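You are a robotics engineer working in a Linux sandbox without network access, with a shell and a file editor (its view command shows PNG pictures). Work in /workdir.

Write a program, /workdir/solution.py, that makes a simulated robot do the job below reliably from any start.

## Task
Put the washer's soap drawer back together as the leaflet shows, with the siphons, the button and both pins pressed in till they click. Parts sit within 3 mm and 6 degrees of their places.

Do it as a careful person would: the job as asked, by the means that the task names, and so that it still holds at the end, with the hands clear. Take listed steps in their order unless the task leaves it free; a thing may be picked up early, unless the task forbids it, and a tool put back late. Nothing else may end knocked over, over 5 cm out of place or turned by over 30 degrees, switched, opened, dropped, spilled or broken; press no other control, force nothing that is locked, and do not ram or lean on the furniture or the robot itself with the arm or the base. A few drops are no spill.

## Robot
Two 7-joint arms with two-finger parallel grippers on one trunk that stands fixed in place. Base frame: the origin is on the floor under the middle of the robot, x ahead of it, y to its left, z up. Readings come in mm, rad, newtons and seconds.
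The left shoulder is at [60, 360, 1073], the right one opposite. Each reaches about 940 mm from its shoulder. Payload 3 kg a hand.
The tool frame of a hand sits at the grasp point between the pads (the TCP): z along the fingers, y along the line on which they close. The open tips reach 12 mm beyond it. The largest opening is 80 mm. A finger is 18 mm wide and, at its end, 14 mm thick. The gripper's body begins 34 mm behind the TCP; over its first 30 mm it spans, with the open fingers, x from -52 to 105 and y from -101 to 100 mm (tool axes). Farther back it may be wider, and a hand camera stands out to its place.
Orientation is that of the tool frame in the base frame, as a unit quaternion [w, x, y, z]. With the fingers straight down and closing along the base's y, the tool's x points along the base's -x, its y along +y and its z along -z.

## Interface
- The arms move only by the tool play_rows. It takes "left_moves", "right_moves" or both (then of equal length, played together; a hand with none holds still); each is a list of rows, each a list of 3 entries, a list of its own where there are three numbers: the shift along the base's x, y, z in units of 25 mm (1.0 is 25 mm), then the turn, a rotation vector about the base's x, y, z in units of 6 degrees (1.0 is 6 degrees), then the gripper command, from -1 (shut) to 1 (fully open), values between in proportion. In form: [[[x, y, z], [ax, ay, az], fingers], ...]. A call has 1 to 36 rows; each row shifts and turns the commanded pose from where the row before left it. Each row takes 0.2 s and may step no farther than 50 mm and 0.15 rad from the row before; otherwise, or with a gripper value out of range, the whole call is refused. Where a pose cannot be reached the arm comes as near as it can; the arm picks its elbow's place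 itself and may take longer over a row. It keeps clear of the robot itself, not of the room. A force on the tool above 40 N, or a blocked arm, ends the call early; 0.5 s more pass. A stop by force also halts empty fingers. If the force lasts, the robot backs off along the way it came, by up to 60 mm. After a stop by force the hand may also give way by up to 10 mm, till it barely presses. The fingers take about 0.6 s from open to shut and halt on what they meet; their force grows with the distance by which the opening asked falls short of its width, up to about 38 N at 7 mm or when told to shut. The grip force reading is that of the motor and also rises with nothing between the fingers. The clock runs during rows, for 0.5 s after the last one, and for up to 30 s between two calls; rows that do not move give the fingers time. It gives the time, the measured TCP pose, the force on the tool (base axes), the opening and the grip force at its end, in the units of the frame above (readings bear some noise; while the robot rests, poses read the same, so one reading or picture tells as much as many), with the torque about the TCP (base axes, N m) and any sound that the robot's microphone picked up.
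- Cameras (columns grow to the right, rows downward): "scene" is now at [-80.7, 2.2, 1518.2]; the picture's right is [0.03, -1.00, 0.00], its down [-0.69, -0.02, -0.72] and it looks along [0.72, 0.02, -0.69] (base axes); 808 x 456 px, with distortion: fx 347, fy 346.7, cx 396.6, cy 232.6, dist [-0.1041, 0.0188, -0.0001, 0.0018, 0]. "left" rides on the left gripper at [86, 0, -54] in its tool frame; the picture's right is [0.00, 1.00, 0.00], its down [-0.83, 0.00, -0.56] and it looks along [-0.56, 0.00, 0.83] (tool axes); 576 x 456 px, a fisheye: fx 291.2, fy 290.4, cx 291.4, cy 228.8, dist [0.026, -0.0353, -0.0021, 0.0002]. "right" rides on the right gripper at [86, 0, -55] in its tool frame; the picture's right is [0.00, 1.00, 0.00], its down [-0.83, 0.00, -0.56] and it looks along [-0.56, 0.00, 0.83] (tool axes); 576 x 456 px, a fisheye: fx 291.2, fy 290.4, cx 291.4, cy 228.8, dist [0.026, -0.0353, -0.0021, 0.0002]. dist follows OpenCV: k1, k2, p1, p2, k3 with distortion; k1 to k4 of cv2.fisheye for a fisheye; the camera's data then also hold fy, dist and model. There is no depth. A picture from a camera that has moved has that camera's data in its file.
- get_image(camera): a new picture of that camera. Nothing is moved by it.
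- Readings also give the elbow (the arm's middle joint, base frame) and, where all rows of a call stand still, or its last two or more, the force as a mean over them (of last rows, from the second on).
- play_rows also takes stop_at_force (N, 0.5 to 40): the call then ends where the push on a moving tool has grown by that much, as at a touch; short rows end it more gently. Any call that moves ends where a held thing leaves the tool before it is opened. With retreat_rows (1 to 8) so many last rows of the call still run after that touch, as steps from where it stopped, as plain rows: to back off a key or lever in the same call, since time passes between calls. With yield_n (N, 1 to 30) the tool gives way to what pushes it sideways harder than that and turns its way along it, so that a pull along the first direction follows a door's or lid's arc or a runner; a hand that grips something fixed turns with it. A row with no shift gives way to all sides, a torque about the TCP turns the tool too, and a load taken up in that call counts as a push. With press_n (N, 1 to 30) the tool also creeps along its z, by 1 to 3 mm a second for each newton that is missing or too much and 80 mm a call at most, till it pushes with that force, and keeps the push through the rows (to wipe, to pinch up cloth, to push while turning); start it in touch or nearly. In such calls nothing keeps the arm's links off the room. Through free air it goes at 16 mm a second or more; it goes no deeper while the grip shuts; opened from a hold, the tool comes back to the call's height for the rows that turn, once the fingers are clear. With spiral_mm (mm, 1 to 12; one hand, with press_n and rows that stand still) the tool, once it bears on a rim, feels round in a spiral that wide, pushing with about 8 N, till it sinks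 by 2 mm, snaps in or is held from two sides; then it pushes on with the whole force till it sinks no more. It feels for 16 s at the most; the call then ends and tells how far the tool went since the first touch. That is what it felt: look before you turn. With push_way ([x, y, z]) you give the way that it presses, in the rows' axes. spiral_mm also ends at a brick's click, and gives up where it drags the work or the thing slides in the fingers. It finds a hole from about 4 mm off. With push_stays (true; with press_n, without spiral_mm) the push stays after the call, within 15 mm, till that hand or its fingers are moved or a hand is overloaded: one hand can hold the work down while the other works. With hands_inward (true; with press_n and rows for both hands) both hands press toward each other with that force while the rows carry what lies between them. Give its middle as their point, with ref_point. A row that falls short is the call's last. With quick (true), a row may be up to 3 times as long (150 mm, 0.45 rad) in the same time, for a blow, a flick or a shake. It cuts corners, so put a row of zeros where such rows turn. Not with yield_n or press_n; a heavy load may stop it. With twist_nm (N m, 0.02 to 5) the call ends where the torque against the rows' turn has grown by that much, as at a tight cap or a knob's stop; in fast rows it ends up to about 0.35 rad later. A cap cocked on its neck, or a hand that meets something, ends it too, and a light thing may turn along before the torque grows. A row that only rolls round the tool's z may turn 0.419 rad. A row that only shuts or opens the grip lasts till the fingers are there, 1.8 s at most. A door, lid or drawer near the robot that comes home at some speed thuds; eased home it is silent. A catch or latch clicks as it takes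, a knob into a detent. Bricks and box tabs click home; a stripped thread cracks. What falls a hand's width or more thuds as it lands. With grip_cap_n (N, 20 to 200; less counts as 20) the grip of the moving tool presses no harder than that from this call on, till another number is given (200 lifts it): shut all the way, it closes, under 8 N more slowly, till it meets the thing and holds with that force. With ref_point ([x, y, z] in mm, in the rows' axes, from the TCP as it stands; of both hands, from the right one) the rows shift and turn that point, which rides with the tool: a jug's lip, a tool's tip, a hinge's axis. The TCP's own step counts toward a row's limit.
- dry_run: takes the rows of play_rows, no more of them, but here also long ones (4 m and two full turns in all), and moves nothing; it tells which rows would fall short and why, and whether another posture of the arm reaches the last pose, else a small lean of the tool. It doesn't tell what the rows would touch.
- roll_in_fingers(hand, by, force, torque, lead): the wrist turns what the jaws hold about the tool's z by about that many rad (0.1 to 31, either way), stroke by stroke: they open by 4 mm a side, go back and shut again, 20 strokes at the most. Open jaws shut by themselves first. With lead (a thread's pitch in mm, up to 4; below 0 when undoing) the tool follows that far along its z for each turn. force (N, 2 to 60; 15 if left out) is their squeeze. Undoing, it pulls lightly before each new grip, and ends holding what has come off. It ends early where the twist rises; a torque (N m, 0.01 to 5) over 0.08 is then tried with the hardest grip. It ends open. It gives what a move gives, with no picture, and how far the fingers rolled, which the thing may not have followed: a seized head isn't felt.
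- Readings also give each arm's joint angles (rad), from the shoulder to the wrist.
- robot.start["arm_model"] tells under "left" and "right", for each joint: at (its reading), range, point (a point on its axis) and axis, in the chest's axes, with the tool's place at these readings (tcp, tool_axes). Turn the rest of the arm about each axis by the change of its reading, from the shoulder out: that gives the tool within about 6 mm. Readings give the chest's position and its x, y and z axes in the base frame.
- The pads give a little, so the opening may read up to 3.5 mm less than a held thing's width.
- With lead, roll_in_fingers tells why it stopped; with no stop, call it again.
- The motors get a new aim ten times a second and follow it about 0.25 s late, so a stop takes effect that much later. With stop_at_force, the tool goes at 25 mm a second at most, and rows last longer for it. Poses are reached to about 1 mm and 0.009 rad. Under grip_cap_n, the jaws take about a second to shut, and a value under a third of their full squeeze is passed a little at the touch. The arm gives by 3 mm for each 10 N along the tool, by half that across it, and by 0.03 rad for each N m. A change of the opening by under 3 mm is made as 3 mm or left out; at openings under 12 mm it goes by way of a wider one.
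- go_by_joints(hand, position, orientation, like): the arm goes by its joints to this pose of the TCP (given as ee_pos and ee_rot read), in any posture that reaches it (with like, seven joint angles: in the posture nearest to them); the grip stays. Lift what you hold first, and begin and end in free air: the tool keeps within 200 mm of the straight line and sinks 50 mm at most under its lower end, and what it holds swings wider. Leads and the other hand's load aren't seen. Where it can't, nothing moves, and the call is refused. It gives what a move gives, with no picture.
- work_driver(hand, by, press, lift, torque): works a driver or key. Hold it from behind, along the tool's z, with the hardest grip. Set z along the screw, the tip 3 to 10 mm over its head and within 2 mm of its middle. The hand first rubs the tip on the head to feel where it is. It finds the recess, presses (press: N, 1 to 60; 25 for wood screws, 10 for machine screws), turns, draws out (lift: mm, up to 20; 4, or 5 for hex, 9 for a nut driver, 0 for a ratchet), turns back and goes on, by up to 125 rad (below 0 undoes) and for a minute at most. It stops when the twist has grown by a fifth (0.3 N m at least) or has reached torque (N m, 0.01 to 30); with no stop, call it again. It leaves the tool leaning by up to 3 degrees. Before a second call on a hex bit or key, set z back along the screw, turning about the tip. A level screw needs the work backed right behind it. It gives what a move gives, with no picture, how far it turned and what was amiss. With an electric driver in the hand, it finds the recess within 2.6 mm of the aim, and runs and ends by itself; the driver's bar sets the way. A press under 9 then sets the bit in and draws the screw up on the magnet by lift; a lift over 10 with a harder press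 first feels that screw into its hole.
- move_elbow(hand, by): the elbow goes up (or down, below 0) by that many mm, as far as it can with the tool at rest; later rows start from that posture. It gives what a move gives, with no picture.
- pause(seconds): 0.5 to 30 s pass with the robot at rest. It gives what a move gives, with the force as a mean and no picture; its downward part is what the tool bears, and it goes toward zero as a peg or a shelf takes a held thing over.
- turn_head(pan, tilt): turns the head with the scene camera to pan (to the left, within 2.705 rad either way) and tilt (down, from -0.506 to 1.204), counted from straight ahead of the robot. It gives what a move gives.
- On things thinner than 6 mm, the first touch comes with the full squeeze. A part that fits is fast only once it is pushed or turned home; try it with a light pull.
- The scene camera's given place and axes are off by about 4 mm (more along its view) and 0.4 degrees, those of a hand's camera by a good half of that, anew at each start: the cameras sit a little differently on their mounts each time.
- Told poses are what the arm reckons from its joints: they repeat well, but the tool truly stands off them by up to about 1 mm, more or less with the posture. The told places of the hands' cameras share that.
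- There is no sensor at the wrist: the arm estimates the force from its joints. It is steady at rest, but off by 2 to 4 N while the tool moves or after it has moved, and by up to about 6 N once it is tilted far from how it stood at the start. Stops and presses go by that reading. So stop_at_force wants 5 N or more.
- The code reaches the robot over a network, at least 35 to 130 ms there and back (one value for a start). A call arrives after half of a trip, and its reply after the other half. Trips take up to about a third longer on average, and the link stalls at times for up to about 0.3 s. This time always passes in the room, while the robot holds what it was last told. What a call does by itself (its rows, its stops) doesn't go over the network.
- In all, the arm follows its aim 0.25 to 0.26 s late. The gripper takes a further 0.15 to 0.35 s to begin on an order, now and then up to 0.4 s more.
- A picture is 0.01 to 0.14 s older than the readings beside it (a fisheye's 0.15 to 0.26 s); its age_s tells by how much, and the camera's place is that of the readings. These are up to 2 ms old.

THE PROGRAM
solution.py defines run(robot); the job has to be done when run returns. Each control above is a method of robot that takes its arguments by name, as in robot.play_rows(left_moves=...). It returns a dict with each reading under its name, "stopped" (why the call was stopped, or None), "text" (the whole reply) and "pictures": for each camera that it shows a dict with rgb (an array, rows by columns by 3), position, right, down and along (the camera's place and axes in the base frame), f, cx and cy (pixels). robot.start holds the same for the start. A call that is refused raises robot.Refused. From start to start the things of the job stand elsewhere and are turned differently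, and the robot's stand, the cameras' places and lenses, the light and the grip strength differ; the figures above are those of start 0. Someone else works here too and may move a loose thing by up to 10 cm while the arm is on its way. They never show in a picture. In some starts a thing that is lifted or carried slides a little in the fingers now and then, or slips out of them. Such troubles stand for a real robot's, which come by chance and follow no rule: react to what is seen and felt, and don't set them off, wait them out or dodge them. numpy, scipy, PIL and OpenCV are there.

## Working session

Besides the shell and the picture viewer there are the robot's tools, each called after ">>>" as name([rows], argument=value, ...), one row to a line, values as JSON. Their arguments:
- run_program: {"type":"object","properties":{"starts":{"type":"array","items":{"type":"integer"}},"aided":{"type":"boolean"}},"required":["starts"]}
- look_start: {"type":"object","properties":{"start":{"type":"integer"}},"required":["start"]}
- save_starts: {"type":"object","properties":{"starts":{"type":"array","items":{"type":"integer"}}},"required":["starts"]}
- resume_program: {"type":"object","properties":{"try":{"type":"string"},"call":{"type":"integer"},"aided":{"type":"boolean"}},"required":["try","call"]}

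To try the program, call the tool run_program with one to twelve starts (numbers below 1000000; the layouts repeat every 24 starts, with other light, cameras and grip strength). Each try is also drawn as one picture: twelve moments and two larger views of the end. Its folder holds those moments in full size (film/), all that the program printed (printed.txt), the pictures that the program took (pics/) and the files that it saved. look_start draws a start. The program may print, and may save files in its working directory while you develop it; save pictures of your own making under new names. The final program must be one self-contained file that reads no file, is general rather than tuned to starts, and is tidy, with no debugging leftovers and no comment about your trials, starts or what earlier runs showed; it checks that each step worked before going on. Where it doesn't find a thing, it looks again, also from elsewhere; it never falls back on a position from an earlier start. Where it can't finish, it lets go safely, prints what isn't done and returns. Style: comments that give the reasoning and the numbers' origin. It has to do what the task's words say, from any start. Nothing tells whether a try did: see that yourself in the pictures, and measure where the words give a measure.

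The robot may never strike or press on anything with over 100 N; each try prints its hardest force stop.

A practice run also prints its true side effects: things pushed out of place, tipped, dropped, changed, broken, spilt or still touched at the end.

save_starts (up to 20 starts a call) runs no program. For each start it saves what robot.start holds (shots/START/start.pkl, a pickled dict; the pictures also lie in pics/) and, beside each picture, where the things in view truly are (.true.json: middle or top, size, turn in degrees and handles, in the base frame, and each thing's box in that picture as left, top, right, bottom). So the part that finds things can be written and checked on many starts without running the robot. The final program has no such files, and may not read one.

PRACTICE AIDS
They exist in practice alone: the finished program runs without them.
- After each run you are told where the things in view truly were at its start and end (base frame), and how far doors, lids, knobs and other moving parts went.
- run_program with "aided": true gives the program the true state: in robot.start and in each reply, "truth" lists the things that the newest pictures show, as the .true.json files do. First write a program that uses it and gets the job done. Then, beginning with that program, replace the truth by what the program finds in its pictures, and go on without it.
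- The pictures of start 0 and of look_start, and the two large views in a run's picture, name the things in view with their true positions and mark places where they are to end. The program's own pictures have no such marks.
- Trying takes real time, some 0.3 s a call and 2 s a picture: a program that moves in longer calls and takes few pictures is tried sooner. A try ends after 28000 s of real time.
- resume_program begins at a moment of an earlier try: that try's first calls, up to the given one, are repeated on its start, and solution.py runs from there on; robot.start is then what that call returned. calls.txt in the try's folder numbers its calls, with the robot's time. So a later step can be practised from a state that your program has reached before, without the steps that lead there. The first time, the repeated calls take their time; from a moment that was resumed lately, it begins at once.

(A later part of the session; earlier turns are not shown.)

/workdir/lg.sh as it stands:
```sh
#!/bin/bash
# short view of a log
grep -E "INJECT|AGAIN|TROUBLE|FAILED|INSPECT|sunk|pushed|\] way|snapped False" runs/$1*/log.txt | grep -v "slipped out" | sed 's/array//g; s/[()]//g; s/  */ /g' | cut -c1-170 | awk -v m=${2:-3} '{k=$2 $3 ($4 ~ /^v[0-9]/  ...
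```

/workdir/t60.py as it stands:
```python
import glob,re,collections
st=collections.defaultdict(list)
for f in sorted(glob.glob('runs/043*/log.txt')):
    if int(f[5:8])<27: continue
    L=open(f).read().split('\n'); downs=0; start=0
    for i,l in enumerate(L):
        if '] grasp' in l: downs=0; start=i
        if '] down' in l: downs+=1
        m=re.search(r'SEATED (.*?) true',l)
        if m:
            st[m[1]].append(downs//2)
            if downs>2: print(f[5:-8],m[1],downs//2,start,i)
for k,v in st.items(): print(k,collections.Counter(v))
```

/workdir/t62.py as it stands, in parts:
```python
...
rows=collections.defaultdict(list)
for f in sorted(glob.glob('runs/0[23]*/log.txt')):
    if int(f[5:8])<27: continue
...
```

>>> run_program(starts=[137,138,139,140,141,142,143,144,145,146,147,148])

```text
start 137: the program ran to its end; ended at 747 s after 402 calls; force stops 0; side effects: none; picture: runs/043_start137/film.png
truly, at the start (base frame, mm): soap drawer body middle [738.0, 53.0, 772.0], turned -11.0 degrees; strainer middle [809.0, 254.0, 778.0], turned -67.0 degrees; gel gate middle [829.0, 208.0, 779.0], turned -67.0 degrees; prewash divider middle [790.0, 301.0, 778.0], turned -67.0 degrees; softener cup middle [522.0, 142.0, 762.0], turned 80.0 degrees; bleach cup middle [676.0, 348.0, 762.0], turned -88.0 degrees; cup cover middle [522.0, -36.0, 749.0], turned -76.0 degrees; drawer front middle [838.0, -165.0, 775.0], turned 2.0 degrees; softener siphon middle [765.0, -115.0, 751.0], turned -105.0 degrees; bleach siphon middle [583.0, -191.0, 751.0], turned 110.0 degrees; release button middle [693.0, -79.0, 751.0], turned -24.0 degrees; locking pin middle [647.0, -257.0, 748.0], turned -113.0 degrees; locking pin middle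 [823.0, -471.0, 748.0], turned 176.0 degrees; pin holder middle [730.0, -400.0, 752.0], turned -90.0 degrees; draining block middle [809.0, 254.0, 751.0], turned -67.0 degrees
truly, at the end (base frame, mm): soap drawer body middle [674.0, 137.0, 772.0], turned -72.0 degrees; strainer middle [619.0, 220.0, 776.0], turned -72.0 degrees; gel gate middle [639.0, 156.0, 777.0], turned -72.0 degrees; prewash divider middle [657.0, 99.0, 777.0], turned -72.0 degrees; softener cup middle [701.0, 184.0, 766.0], turned -72.0 degrees; bleach cup middle [721.0, 118.0, 766.0], turned 108.0 degrees; cup cover middle [711.0, 151.0, 804.0], turned 108.0 degrees; drawer front middle [710.0, 26.0, 775.0], turned -72.0 degrees; softener siphon middle [701.0, 184.0, 781.0], turned -64.0 degrees; bleach siphon middle [721.0, 118.0, 781.0], turned -72.0 degrees; release button middle [680.0, 247.0, 794.0], turned -151.0 degrees; locking pin middle [746.0, 53.0, 797.0], turned -151.0 degrees; locking pin middle [666.0, 28.0, 796.0], turned -172.0 degrees
All parts were fitted.

start 138: the program ran to its end; ended at 797 s after 428 calls; force stops 0; side effects: none; picture: runs/043_start138/film.png
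truly, at the start (base frame, mm): soap drawer body middle [730.0, -14.0, 772.0], turned -105.0 degrees; strainer middle [781.0, 293.0, 778.0], turned -114.0 degrees; gel gate middle [760.0, 248.0, 779.0], turned -114.0 degrees; prewash divider middle [802.0, 339.0, 778.0], turned -114.0 degrees; softener cup middle [508.0, 127.0, 762.0], turned -174.0 degrees; bleach cup middle [588.0, 268.0, 762.0], turned -120.0 degrees; cup cover middle [505.0, -132.0, 749.0], turned 157.0 degrees; drawer front middle [842.0, -308.0, 775.0], turned 94.0 degrees; softener siphon middle [509.0, -267.0, 751.0], turned -117.0 degrees; bleach siphon middle [654.0, -497.0, 751.0], turned 26.0 degrees; release button middle [652.0, -216.0, 751.0], turned -5.0 degrees; locking pin middle [727.0, -355.0, 748.0], turned -87.0 degrees; locking pin middle [673.0, -282.0, 748.0], turned -118.0 degrees; pin holder middle [680.0, -400.0, 752.0], turned -90.0 degrees; draining block middle [781.0, 293.0, 751.0], turned -114.0 degrees
truly, at the end (base frame, mm): soap drawer body middle [697.0, 26.0, 772.0], turned -120.0 degrees; strainer middle [721.0, 123.0, 776.0], turned 60.0 degrees; gel gate middle [687.0, 66.0, 777.0], turned 60.0 degrees; prewash divider middle [657.0, 14.0, 777.0], turned 60.0 degrees; softener cup middle [748.0, 39.0, 766.0], turned -120.0 degrees; bleach cup middle [714.0, -22.0, 766.0], turned -120.0 degrees; cup cover middle [731.0, 8.0, 804.0], turned -120.0 degrees; drawer front middle [638.0, -75.0, 775.0], turned -120.0 degrees; softener siphon middle [748.0, 39.0, 781.0], turned -119.0 degrees; bleach siphon middle [714.0, -22.0, 781.0], turned -100.0 degrees; release button middle [782.0, 96.0, 794.0], turned 45.0 degrees; locking pin middle [609.0, -40.0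, 796.0], turned 162.0 degrees; locking pin middle [682.0, -82.0, 796.0], turned 164.0 degrees; pin holder middle [680.0, -400.0, 752.0], turned -90.0 degrees
All parts were fitted.

start 139: the program ran to its end; ended at 1024 s after 505 calls; force stops 0; side effects: none; picture: runs/043_start139/film.png
truly, at the start (base frame, mm): soap drawer body middle [788.0, 115.0, 772.0], turned 106.0 degrees; strainer middle [724.0, 346.0, 778.0], turned -90.0 degrees; gel gate middle [724.0, 296.0, 779.0], turned -90.0 degrees; prewash divider middle [724.0, 396.0, 778.0], turned -90.0 degrees; softener cup middle [882.0, 344.0, 762.0], turned -37.0 degrees; bleach cup middle [591.0, 386.0, 762.0], turned -129.0 degrees; cup cover middle [610.0, 65.0, 749.0], turned -90.0 degrees; drawer front middle [637.0, -162.0, 775.0], turned 118.0 degrees; softener siphon middle [803.0, -120.0, 751.0], turned -156.0 degrees; bleach siphon middle [563.0, -263.0, 751.0], turned 24.0 degrees; release button middle [639.0, -382.0, 751.0], turned -109.0 degrees; locking pin middle [501.0, -141.0, 748.0], turned -169.0 degrees; locking pin middle [827.0, -189.0, 748.0], turned -36.0 degrees; draining block middle [724.0, 346.0, 751.0], turned -90.0 degrees; pin holder middle [730.0, -300.0, 752.0], turned -90.0 degrees
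truly, at the end (base frame, mm): soap drawer body middle [689.0, 122.0, 772.0], turned 152.0 degrees; strainer middle [787.0, 102.0, 776.0], turned 152.0 degrees; gel gate middle [727.0, 134.0, 777.0], turned 152.0 degrees; prewash divider middle [674.0, 161.0, 777.0], turned 152.0 degrees; softener cup middle [703.0, 71.0, 766.0], turned -28.0 degrees; bleach cup middle [642.0, 103.0, 766.0], turned 152.0 degrees; cup cover middle [672.0, 87.0, 804.0], turned 152.0 degrees; drawer front middle [586.0, 177.0, 775.0], turned 152.0 degrees; softener siphon middle [703.0, 71.0, 781.0], turned 151.0 degrees; bleach siphon middle [642.0, 103.0, 781.0], turned 168.0 degrees; release button middle [761.0, 40.0, 794.0], turned -1.0 degrees; locking pin middle [580.0, 133.0, 796.0], turned -128.0 degrees; locking pin middle [619.0, 207.0, 796.0], turned -107.0 degrees
All parts were fitted.

start 140: the program ran to its end; ended at 945 s after 488 calls; force stops 0; side effects: none; picture: runs/043_start140/film.png
truly, at the start (base frame, mm): soap drawer body middle [674.0, 107.0, 772.0], turned 81.0 degrees; strainer middle [667.0, 338.0, 778.0], turned -96.0 degrees; gel gate middle [662.0, 288.0, 779.0], turned -96.0 degrees; prewash divider middle [673.0, 388.0, 778.0], turned -96.0 degrees; softener cup middle [882.0, 319.0, 762.0], turned -54.0 degrees; bleach cup middle [629.0, 498.0, 762.0], turned 130.0 degrees; cup cover middle [491.0, 315.0, 749.0], turned 69.0 degrees; drawer front middle [592.0, -145.0, 775.0], turned -45.0 degrees; softener siphon middle [669.0, -377.0, 751.0], turned 41.0 degrees; bleach siphon middle [541.0, 17.0, 751.0], turned -72.0 degrees; release button middle [779.0, -119.0, 751.0], turned 72.0 degrees; locking pin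 middle [841.0, -338.0, 748.0], turned 3.0 degrees; locking pin middle [554.0, -326.0, 748.0], turned -179.0 degrees; pin holder middle [680.0, -300.0, 752.0], turned -90.0 degrees; draining block middle [667.0, 338.0, 751.0], turned -96.0 degrees; leaflet middle [968.0, 20.0, 873.0], turned -93.0 degrees
truly, at the end (base frame, mm): soap drawer body middle [578.0, 77.0, 772.0], turned -69.0 degrees; strainer middle [518.0, 157.0, 776.0], turned -69.0 degrees; gel gate middle [541.0, 94.0, 777.0], turned -69.0 degrees; prewash divider middle [563.0, 38.0, 777.0], turned -69.0 degrees; softener cup middle [601.0, 125.0, 766.0], turned -69.0 degrees; bleach cup middle [625.0, 60.0, 766.0], turned 111.0 degrees; cup cover middle [614.0, 92.0, 804.0], turned -69.0 degrees; drawer front middle [619.0, -32.0, 775.0], turned -69.0 degrees; softener siphon middle [601.0, 125.0, 781.0], turned 129.0 degrees; bleach siphon middle [625.0, 60.0, 781.0], turned 131.0 degrees; release button middle [577.0, 187.0, 794.0], turned -162.0 degrees; locking pin middle [575.0, -32.0, 796.0], turned -168.0 degrees; locking pin middle [653.0, -3.0, 796.0], turned -169.0 degrees; draining block middle [667.0, 338.0, 751.0], turned -96.0 degrees
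All parts were fitted.

start 141: the program ran to its end; ended at 871 s after 448 calls; force stops 0; side effects: none; picture: runs/043_start141/film.png
truly, at the start (base frame, mm): soap drawer body middle [619.0, -55.0, 772.0], turned -70.0 degrees; strainer middle [671.0, 201.0, 778.0], turned -86.0 degrees; gel gate middle [675.0, 152.0, 779.0], turned -86.0 degrees; prewash divider middle [668.0, 251.0, 778.0], turned -86.0 degrees; softener cup middle [483.0, 158.0, 762.0], turned -154.0 degrees; bleach cup middle [491.0, 326.0, 762.0], turned 144.0 degrees; cup cover middle [463.0, -44.0, 749.0], turned -90.0 degrees; drawer front middle [782.0, -90.0, 775.0], turned 172.0 degrees; softener siphon middle [692.0, -472.0, 751.0], turned 41.0 degrees; bleach siphon middle [548.0, -267.0, 751.0], turned -94.0 degrees; release button middle [776.0, -454.0, 751.0], turned 0.0 degrees; locking pin middle [496.0, -366.0, 748.0], turned -114.0 degrees; locking pin middle [718.0, -225.0, 748.0], turned -122.0 degrees; draining block middle [671.0, 201.0, 751.0], turned -86.0 degrees; pin holder middle [680.0, -400.0, 752.0], turned -90.0 degrees; leaflet middle [971.0, 98.0, 873.0], turned -81.0 degrees
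truly, at the end (base frame, mm): soap drawer body middle [617.0, -41.0, 772.0], turned -100.0 degrees; strainer middle [606.0, 58.0, 776.0], turned -100.0 degrees; gel gate middle [595.0, -8.0, 777.0], turned -100.0 degrees; prewash divider middle [584.0, -67.0, 777.0], turned -100.0 degrees; softener cup middle [661.0, -12.0, 766.0], turned 80.0 degrees; bleach cup middle [649.0, -80.0, 766.0], turned -100.0 degrees; cup cover middle [656.0, -46.0, 804.0], turned -100.0 degrees; drawer front middle [596.0, -156.0, 775.0], turned -100.0 degrees; softener siphon middle [661.0, -12.0, 781.0], turned -92.0 degrees; bleach siphon middle [649.0, -80.0, 781.0], turned -101.0 degrees; release button middle [673.0, 53.0, 794.0], turned 172.0 degrees; locking pin middle [641.0, -148.0, 796.0], turned -25.0 degrees; locking pin middle [558.0, -134.0, 796.0], turned -179.0 degrees; pin holder middle [680.0, -400.0, 752.0], turned -90.0 degrees
All parts were fitted.

start 142: the program ran to its end; ended at 895 s after 461 calls; force stops 0; side effects: none; picture: runs/043_start142/film.png
truly, at the start (base frame, mm): soap drawer body middle [616.0, 128.0, 772.0], turned -86.0 degrees; strainer middle [631.0, 369.0, 778.0], turned -79.0 degrees; gel gate middle [641.0, 320.0, 779.0], turned -79.0 degrees; prewash divider middle [621.0, 418.0, 778.0], turned -79.0 degrees; softener cup middle [461.0, 504.0, 762.0], turned 49.0 degrees; bleach cup middle [804.0, 431.0, 762.0], turned -147.0 degrees; cup cover middle [446.0, 241.0, 749.0], turned -125.0 degrees; drawer front middle [440.0, 59.0, 775.0], turned -51.0 degrees; softener siphon middle [434.0, -43.0, 751.0], turned 169.0 degrees; bleach siphon middle [509.0, -319.0, 751.0], turned -38.0 degrees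; release button middle [527.0, -63.0, 751.0], turned 174.0 degrees; locking pin middle [738.0, 5.0, 748.0], turned -73.0 degrees; locking pin middle [740.0, -296.0, 748.0], turned 148.0 degrees; pin holder middle [630.0, -250.0, 752.0], turned -90.0 degrees; draining block middle [631.0, 369.0, 751.0], turned -79.0 degrees
truly, at the end (base frame, mm): soap drawer body middle [615.0, 127.0, 772.0], turned -86.0 degrees; strainer middle [580.0, 221.0, 776.0], turned 94.0 degrees; gel gate middle [585.0, 153.0, 777.0], turned -86.0 degrees; prewash divider middle [589.0, 94.0, 777.0], turned 94.0 degrees; softener cup middle [650.0, 165.0, 766.0], turned 94.0 degrees; bleach cup middle [656.0, 97.0, 766.0], turned -85.0 degrees; cup cover middle [654.0, 132.0, 804.0], turned 94.0 degrees; drawer front middle [623.0, 10.0, 775.0], turned -86.0 degrees; softener siphon middle [650.0, 165.0, 781.0], turned 111.0 degrees; bleach siphon middle [656.0, 97.0, 781.0], turned 122.0 degrees; release button middle [646.0, 232.0, 794.0], turned -163.0 degrees; locking pin middle [580.0, 23.0, 797.0], turned 93.0 degrees; locking pin middle [664.0, 29.0, 796.0], turned 178.0 degrees; draining block middle [631.0, 369.0, 751.0], turned -79.0 degrees
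All parts were fitted.

start 143: the program ran to its end; ended at 875 s after 462 calls; force stops 0; side effects: none; picture: runs/043_start143/film.png
truly, at the start (base frame, mm): soap drawer body middle [706.0, -24.0, 772.0], turned -83.0 degrees; strainer middle [663.0, 295.0, 778.0], turned -67.0 degrees; gel gate middle [683.0, 249.0, 779.0], turned -67.0 degrees; prewash divider middle [644.0, 341.0, 778.0], turned -67.0 degrees; softener cup middle [849.0, 228.0, 762.0], turned -20.0 degrees; bleach cup middle [544.0, 36.0, 762.0], turned 14.0 degrees; cup cover middle [508.0, -107.0, 749.0], turned 82.0 degrees; drawer front middle [625.0, -295.0, 775.0], turned 124.0 degrees; softener siphon middle [773.0, -197.0, 751.0], turned 64.0 degrees; bleach siphon middle [407.0, -131.0, 750.0], turned -152.0 degrees; release button middle [859.0, -409.0, 751.0], turned 106.0 degrees; locking pin middle [815.0, -421.0, 748.0], turned -14.0 degrees; locking pin middle [489.0, -248.0, 748.0], turned -149.0 degrees; draining block middle [663.0, 295.0, 751.0], turned -67.0 degrees; pin holder middle [680.0, -400.0, 752.0], turned -90.0 degrees
truly, at the end (base frame, mm): soap drawer body middle [707.0, -21.0, 772.0], turned -83.0 degrees; strainer middle [668.0, 70.0, 776.0], turned -83.0 degrees; gel gate middle [676.0, 3.0, 777.0], turned -83.0 degrees; prewash divider middle [683.0, -56.0, 777.0], turned -83.0 degrees; softener cup middle [741.0, 19.0, 766.0], turned 97.0 degrees; bleach cup middle [749.0, -50.0, 766.0], turned -83.0 degrees; cup cover middle [746.0, -16.0, 804.0], turned -83.0 degrees; drawer front middle [721.0, -138.0, 775.0], turned -84.0 degrees; softener siphon middle [741.0, 19.0, 781.0], turned -92.0 degrees; bleach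 siphon middle [749.0, -50.0, 781.0], turned 172.0 degrees; release button middle [733.0, 85.0, 794.0], turned 174.0 degrees; locking pin middle [678.0, -127.0, 796.0], turned 176.0 degrees; locking pin middle [761.0, -117.0, 796.0], turned -163.0 degrees; pin holder middle [680.0, -400.0, 752.0], turned -90.0 degrees
All parts were fitted.

start 144: the program ran to its end; ended at 776 s after 407 calls; force stops 0; side effects: none; picture: runs/043_start144/film.png
truly, at the start (base frame, mm): soap drawer body middle [764.0, 6.0, 772.0], turned -104.0 degrees; strainer middle [787.0, 323.0, 778.0], turned -89.0 degrees; gel gate middle [788.0, 273.0, 779.0], turned -89.0 degrees; prewash divider middle [786.0, 373.0, 778.0], turned -89.0 degrees; softener cup middle [787.0, 453.0, 762.0], turned 60.0 degrees; bleach cup middle [669.0, 226.0, 762.0], turned -1.0 degrees; cup cover middle [620.0, -65.0, 749.0], turned -87.0 degrees; drawer front middle [907.0, -243.0, 775.0], turned 77.0 degrees; softener siphon middle [641.0, -345.0, 751.0], turned -39.0 degrees; bleach siphon middle [737.0, -461.0, 751.0], turned 81.0 degrees; release button middle [692.0, -260.0, 751.0], turned 82.0 degrees; locking pin middle [701.0, -205.0, 748.0], turned 153.0 degrees; locking pin middle [625.0, -263.0, 748.0], turned 101.0 degrees; pin holder middle [780.0, -350.0, 752.0], turned -90.0 degrees; draining block middle [787.0, 323.0, 751.0], turned -89.0 degrees
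truly, at the end (base frame, mm): soap drawer body middle [689.0, 30.0, 772.0], turned -89.0 degrees; strainer middle [660.0, 126.0, 776.0], turned 91.0 degrees; gel gate middle [660.0, 58.0, 777.0], turned 91.0 degrees; prewash divider middle [661.0, -2.0, 777.0], turned 90.0 degrees; softener cup middle [727.0, 66.0, 766.0], turned 90.0 degrees; bleach cup middle [728.0, -2.0, 766.0], turned -90.0 degrees; cup cover middle [727.0, 32.0, 804.0], turned 91.0 degrees; drawer front middle [690.0, -87.0, 775.0], turned -89.0 degrees; softener siphon middle [727.0, 66.0, 781.0], turned -92.0 degrees; bleach siphon middle [728.0, -2.0, 781.0], turned -87.0 degrees; release button middle [727.0, 133.0, 794.0], turned -179.0 degrees; locking pin middle [732.0, -71.0, 796.0], turned 173.0 degrees; locking pin middle [648.0, -72.0, 796.0], turned -170.0 degrees
All parts were fitted.

start 145: the program ran to its end; ended at 947 s after 470 calls; force stops 0; side effects: none; picture: runs/043_start145/film.png
truly, at the start (base frame, mm): soap drawer body middle [759.0, 48.0, 772.0], turned -68.0 degrees; strainer middle [858.0, 300.0, 778.0], turned -91.0 degrees; gel gate middle [858.0, 250.0, 779.0], turned -91.0 degrees; prewash divider middle [859.0, 350.0, 778.0], turned -91.0 degrees; softener cup middle [681.0, 255.0, 762.0], turned 111.0 degrees; bleach cup middle [586.0, 439.0, 762.0], turned -25.0 degrees; cup cover middle [572.0, 81.0, 749.0], turned 106.0 degrees; drawer front middle [616.0, -176.0, 775.0], turned 130.0 degrees; softener siphon middle [580.0, -339.0, 751.0], turned 80.0 degrees; bleach siphon middle [781.0, -185.0, 751.0], turned -82.0 degrees; release button middle [844.0, -140.0, 751.0], turned 119.0 degrees; locking pin middle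 [899.0, -118.0, 748.0], turned -68.0 degrees; locking pin middle [605.0, -274.0, 748.0], turned 89.0 degrees; pin holder middle [780.0, -350.0, 752.0], turned -90.0 degrees
truly, at the end (base frame, mm): soap drawer body middle [723.0, 69.0, 772.0], turned -114.0 degrees; strainer middle [737.0, 168.0, 776.0], turned 66.0 degrees; gel gate middle [710.0, 106.0, 777.0], turned 66.0 degrees; prewash divider middle [685.0, 52.0, 777.0], turned 66.0 degrees; softener cup middle [774.0, 87.0, 766.0], turned -114.0 degrees; bleach cup middle [745.0, 24.0, 766.0], turned 66.0 degrees; cup cover middle [760.0, 55.0, 804.0], turned -114.0 degrees; drawer front middle [676.0, -38.0, 775.0], turned -114.0 degrees; softener siphon middle [774.0, 87.0, 781.0], turned -127.0 degrees; bleach siphon middle [745.0, 24.0, 781.0], turned -123.0 degrees; release button middle [800.0, 148.0, 794.0], turned -173.0 degrees; locking pin middle [644.0, -6.0, 796.0], turned 108.0 degrees; locking pin middle [721.0, -40.0, 796.0], turned 146.0 degrees
All parts were fitted.

start 146: the program ran to its end; ended at 1121 s after 552 calls; force stops 0; side effects: none; picture: runs/043_start146/film.png
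truly, at the start (base frame, mm): soap drawer body middle [721.0, 29.0, 772.0], turned 83.0 degrees; strainer middle [628.0, 300.0, 778.0], turned -88.0 degrees; gel gate middle [629.0, 250.0, 779.0], turned -88.0 degrees; prewash divider middle [626.0, 350.0, 778.0], turned -88.0 degrees; softener cup middle [529.0, 431.0, 762.0], turned -171.0 degrees; bleach cup middle [418.0, 239.0, 762.0], turned -157.0 degrees; cup cover middle [431.0, -117.0, 749.0], turned 62.0 degrees; drawer front middle [779.0, -198.0, 775.0], turned 178.0 degrees; softener siphon middle [510.0, -379.0, 751.0], turned 65.0 degrees; bleach siphon middle [596.0, -273.0, 751.0], turned 55.0 degrees; release button middle [438.0, -300.0, 751.0], turned -146.0 degrees; locking pin middle [655.0, -163.0, 748.0], turned -75.0 degrees; locking pin middle [541.0, -157.0, 748.0], turned -132.0 degrees; draining block middle [628.0, 300.0, 751.0], turned -88.0 degrees; pin holder middle [630.0, -350.0, 752.0], turned -90.0 degrees
truly, at the end (base frame, mm): soap drawer body middle [649.0, 50.0, 772.0], turned 159.0 degrees; strainer middle [748.0, 41.0, 776.0], turned 158.0 degrees; gel gate middle [685.0, 66.0, 777.0], turned -21.0 degrees; prewash divider middle [629.0, 87.0, 777.0], turned 159.0 degrees; softener cup middle [668.0, 2.0, 766.0], turned -21.0 degrees; bleach cup middle [604.0, 26.0, 766.0], turned 159.0 degrees; cup cover middle [636.0, 14.0, 804.0], turned 159.0 degrees; drawer front middle [540.0, 93.0, 775.0], turned 159.0 degrees; softener siphon middle [668.0, 2.0, 781.0], turned 23.0 degrees; bleach siphon middle [604.0, 26.0, 781.0], turned 140.0 degrees; release button middle [730.0, -23.0, 794.0], turned -112.0 degrees; locking pin middle [570.0, 127.0, 796.0], turned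 -118.0 degrees; locking pin middle [539.0, 48.0, 796.0], turned 82.0 degrees; pin holder middle [630.0, -350.0, 752.0], turned -90.0 degrees; draining block middle [628.0, 300.0, 751.0], turned -88.0 degrees
All parts were fitted.

start 147: the program ran to its end; ended at 738 s after 403 calls; force stops 0; side effects: none; picture: runs/043_start147/film.png
truly, at the start (base frame, mm): soap drawer body middle [660.0, 189.0, 772.0], turned 82.0 degrees; strainer middle [638.0, 425.0, 778.0], turned -91.0 degrees; gel gate middle [637.0, 375.0, 779.0], turned -91.0 degrees; prewash divider middle [639.0, 475.0, 778.0], turned -91.0 degrees; softener cup middle [547.0, 591.0, 762.0], turned 140.0 degrees; bleach cup middle [502.0, 344.0, 762.0], turned 4.0 degrees; cup cover middle [498.0, 196.0, 749.0], turned -78.0 degrees; drawer front middle [789.0, -24.0, 775.0], turned 178.0 degrees; softener siphon middle [506.0, -5.0, 751.0], turned 84.0 degrees; bleach siphon middle [621.0, 10.0, 751.0], turned -72.0 degrees; release button middle [685.0, -315.0, 751.0], turned -24.0 degrees; locking pin middle [736.0, -175.0, 748.0], turned -104.0 degrees; locking pin middle [683.0, -43.0, 748.0], turned -95.0 degrees; draining block middle [638.0, 425.0, 751.0], turned -91.0 degrees; pin holder middle [680.0, -250.0, 752.0], turned -90.0 degrees; leaflet middle [955.0, 50.0, 873.0], turned -92.0 degrees
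truly, at the end (base frame, mm): soap drawer body middle [694.0, 231.0, 772.0], turned -173.0 degrees; strainer middle [785.0, 269.0, 776.0], turned -173.0 degrees; gel gate middle [719.0, 261.0, 777.0], turned -173.0 degrees; prewash divider middle [660.0, 254.0, 777.0], turned -173.0 degrees; softener cup middle [734.0, 196.0, 766.0], turned -173.0 degrees; bleach cup middle [666.0, 188.0, 766.0], turned -173.0 degrees; cup cover middle [700.0, 193.0, 804.0], turned 7.0 degrees; drawer front middle [577.0, 217.0, 775.0], turned -174.0 degrees; softener siphon middle [734.0, 196.0, 781.0], turned 170.0 degrees; bleach siphon middle [666.0, 188.0, 781.0], turned -171.0 degrees; release button middle [800.0, 204.0, 794.0], turned -97.0 degrees; locking pin middle [588.0, 261.0, 796.0], turned -73.0 degrees; locking pin middle [598.0, 177.0, 796.0], turned 86.0 degrees; draining block middle [638.0, 425.0, 751.0], turned -91.0 degrees
All parts were fitted.

start 148: the program ran to its end; ended at 838 s after 425 calls; force stops 2, the hardest at 40 N; side effects: none; picture: runs/043_start148/film.png
truly, at the start (base frame, mm): soap drawer body middle [793.0, 140.0, 772.0], turned 93.0 degrees; strainer middle [694.0, 366.0, 778.0], turned -87.0 degrees; gel gate middle [697.0, 316.0, 779.0], turned -87.0 degrees; prewash divider middle [691.0, 416.0, 778.0], turned -87.0 degrees; softener cup middle [628.0, 511.0, 762.0], turned -159.0 degrees; bleach cup middle [549.0, 430.0, 762.0], turned -177.0 degrees; cup cover middle [628.0, -25.0, 749.0], turned -97.0 degrees; drawer front middle [837.0, -131.0, 775.0], turned -105.0 degrees; softener siphon middle [709.0, -188.0, 751.0], turned 155.0 degrees; bleach siphon middle [523.0, -334.0, 751.0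], turned 129.0 degrees; release button middle [582.0, -269.0, 751.0], turned -46.0 degrees; locking pin middle [715.0, -31.0, 748.0], turned 4.0 degrees; locking pin middle [900.0, -215.0, 748.0], turned -20.0 degrees; draining block middle [694.0, 366.0, 751.0], turned -87.0 degrees; pin holder middle [730.0, -300.0, 752.0], turned -90.0 degrees
truly, at the end (base frame, mm): soap drawer body middle [698.0, 161.0, 772.0], turned 170.0 degrees; strainer middle [797.0, 171.0, 776.0], turned 170.0 degrees; gel gate middle [731.0, 183.0, 777.0], turned 170.0 degrees; prewash divider middle [672.0, 193.0, 777.0], turned 170.0 degrees; softener cup middle [726.0, 117.0, 766.0], turned -11.0 degrees; bleach cup middle [660.0, 129.0, 766.0], turned -10.0 degrees; cup cover middle [693.0, 123.0, 804.0], turned -10.0 degrees; drawer front middle [583.0, 183.0, 775.0], turned 170.0 degrees; softener siphon middle [726.0, 117.0, 781.0], turned 170.0 degrees; bleach siphon middle [660.0, 129.0, 781.0], turned 169.0 degrees; release button middle [792.0, 104.0, 794.0], turned -148.0 degrees; locking pin middle [606.0, 221.0, 796.0], turned -85.0 degrees; locking pin middle [591.0, 138.0, 796.0], turned -109.0 degrees
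All parts were fitted.
```

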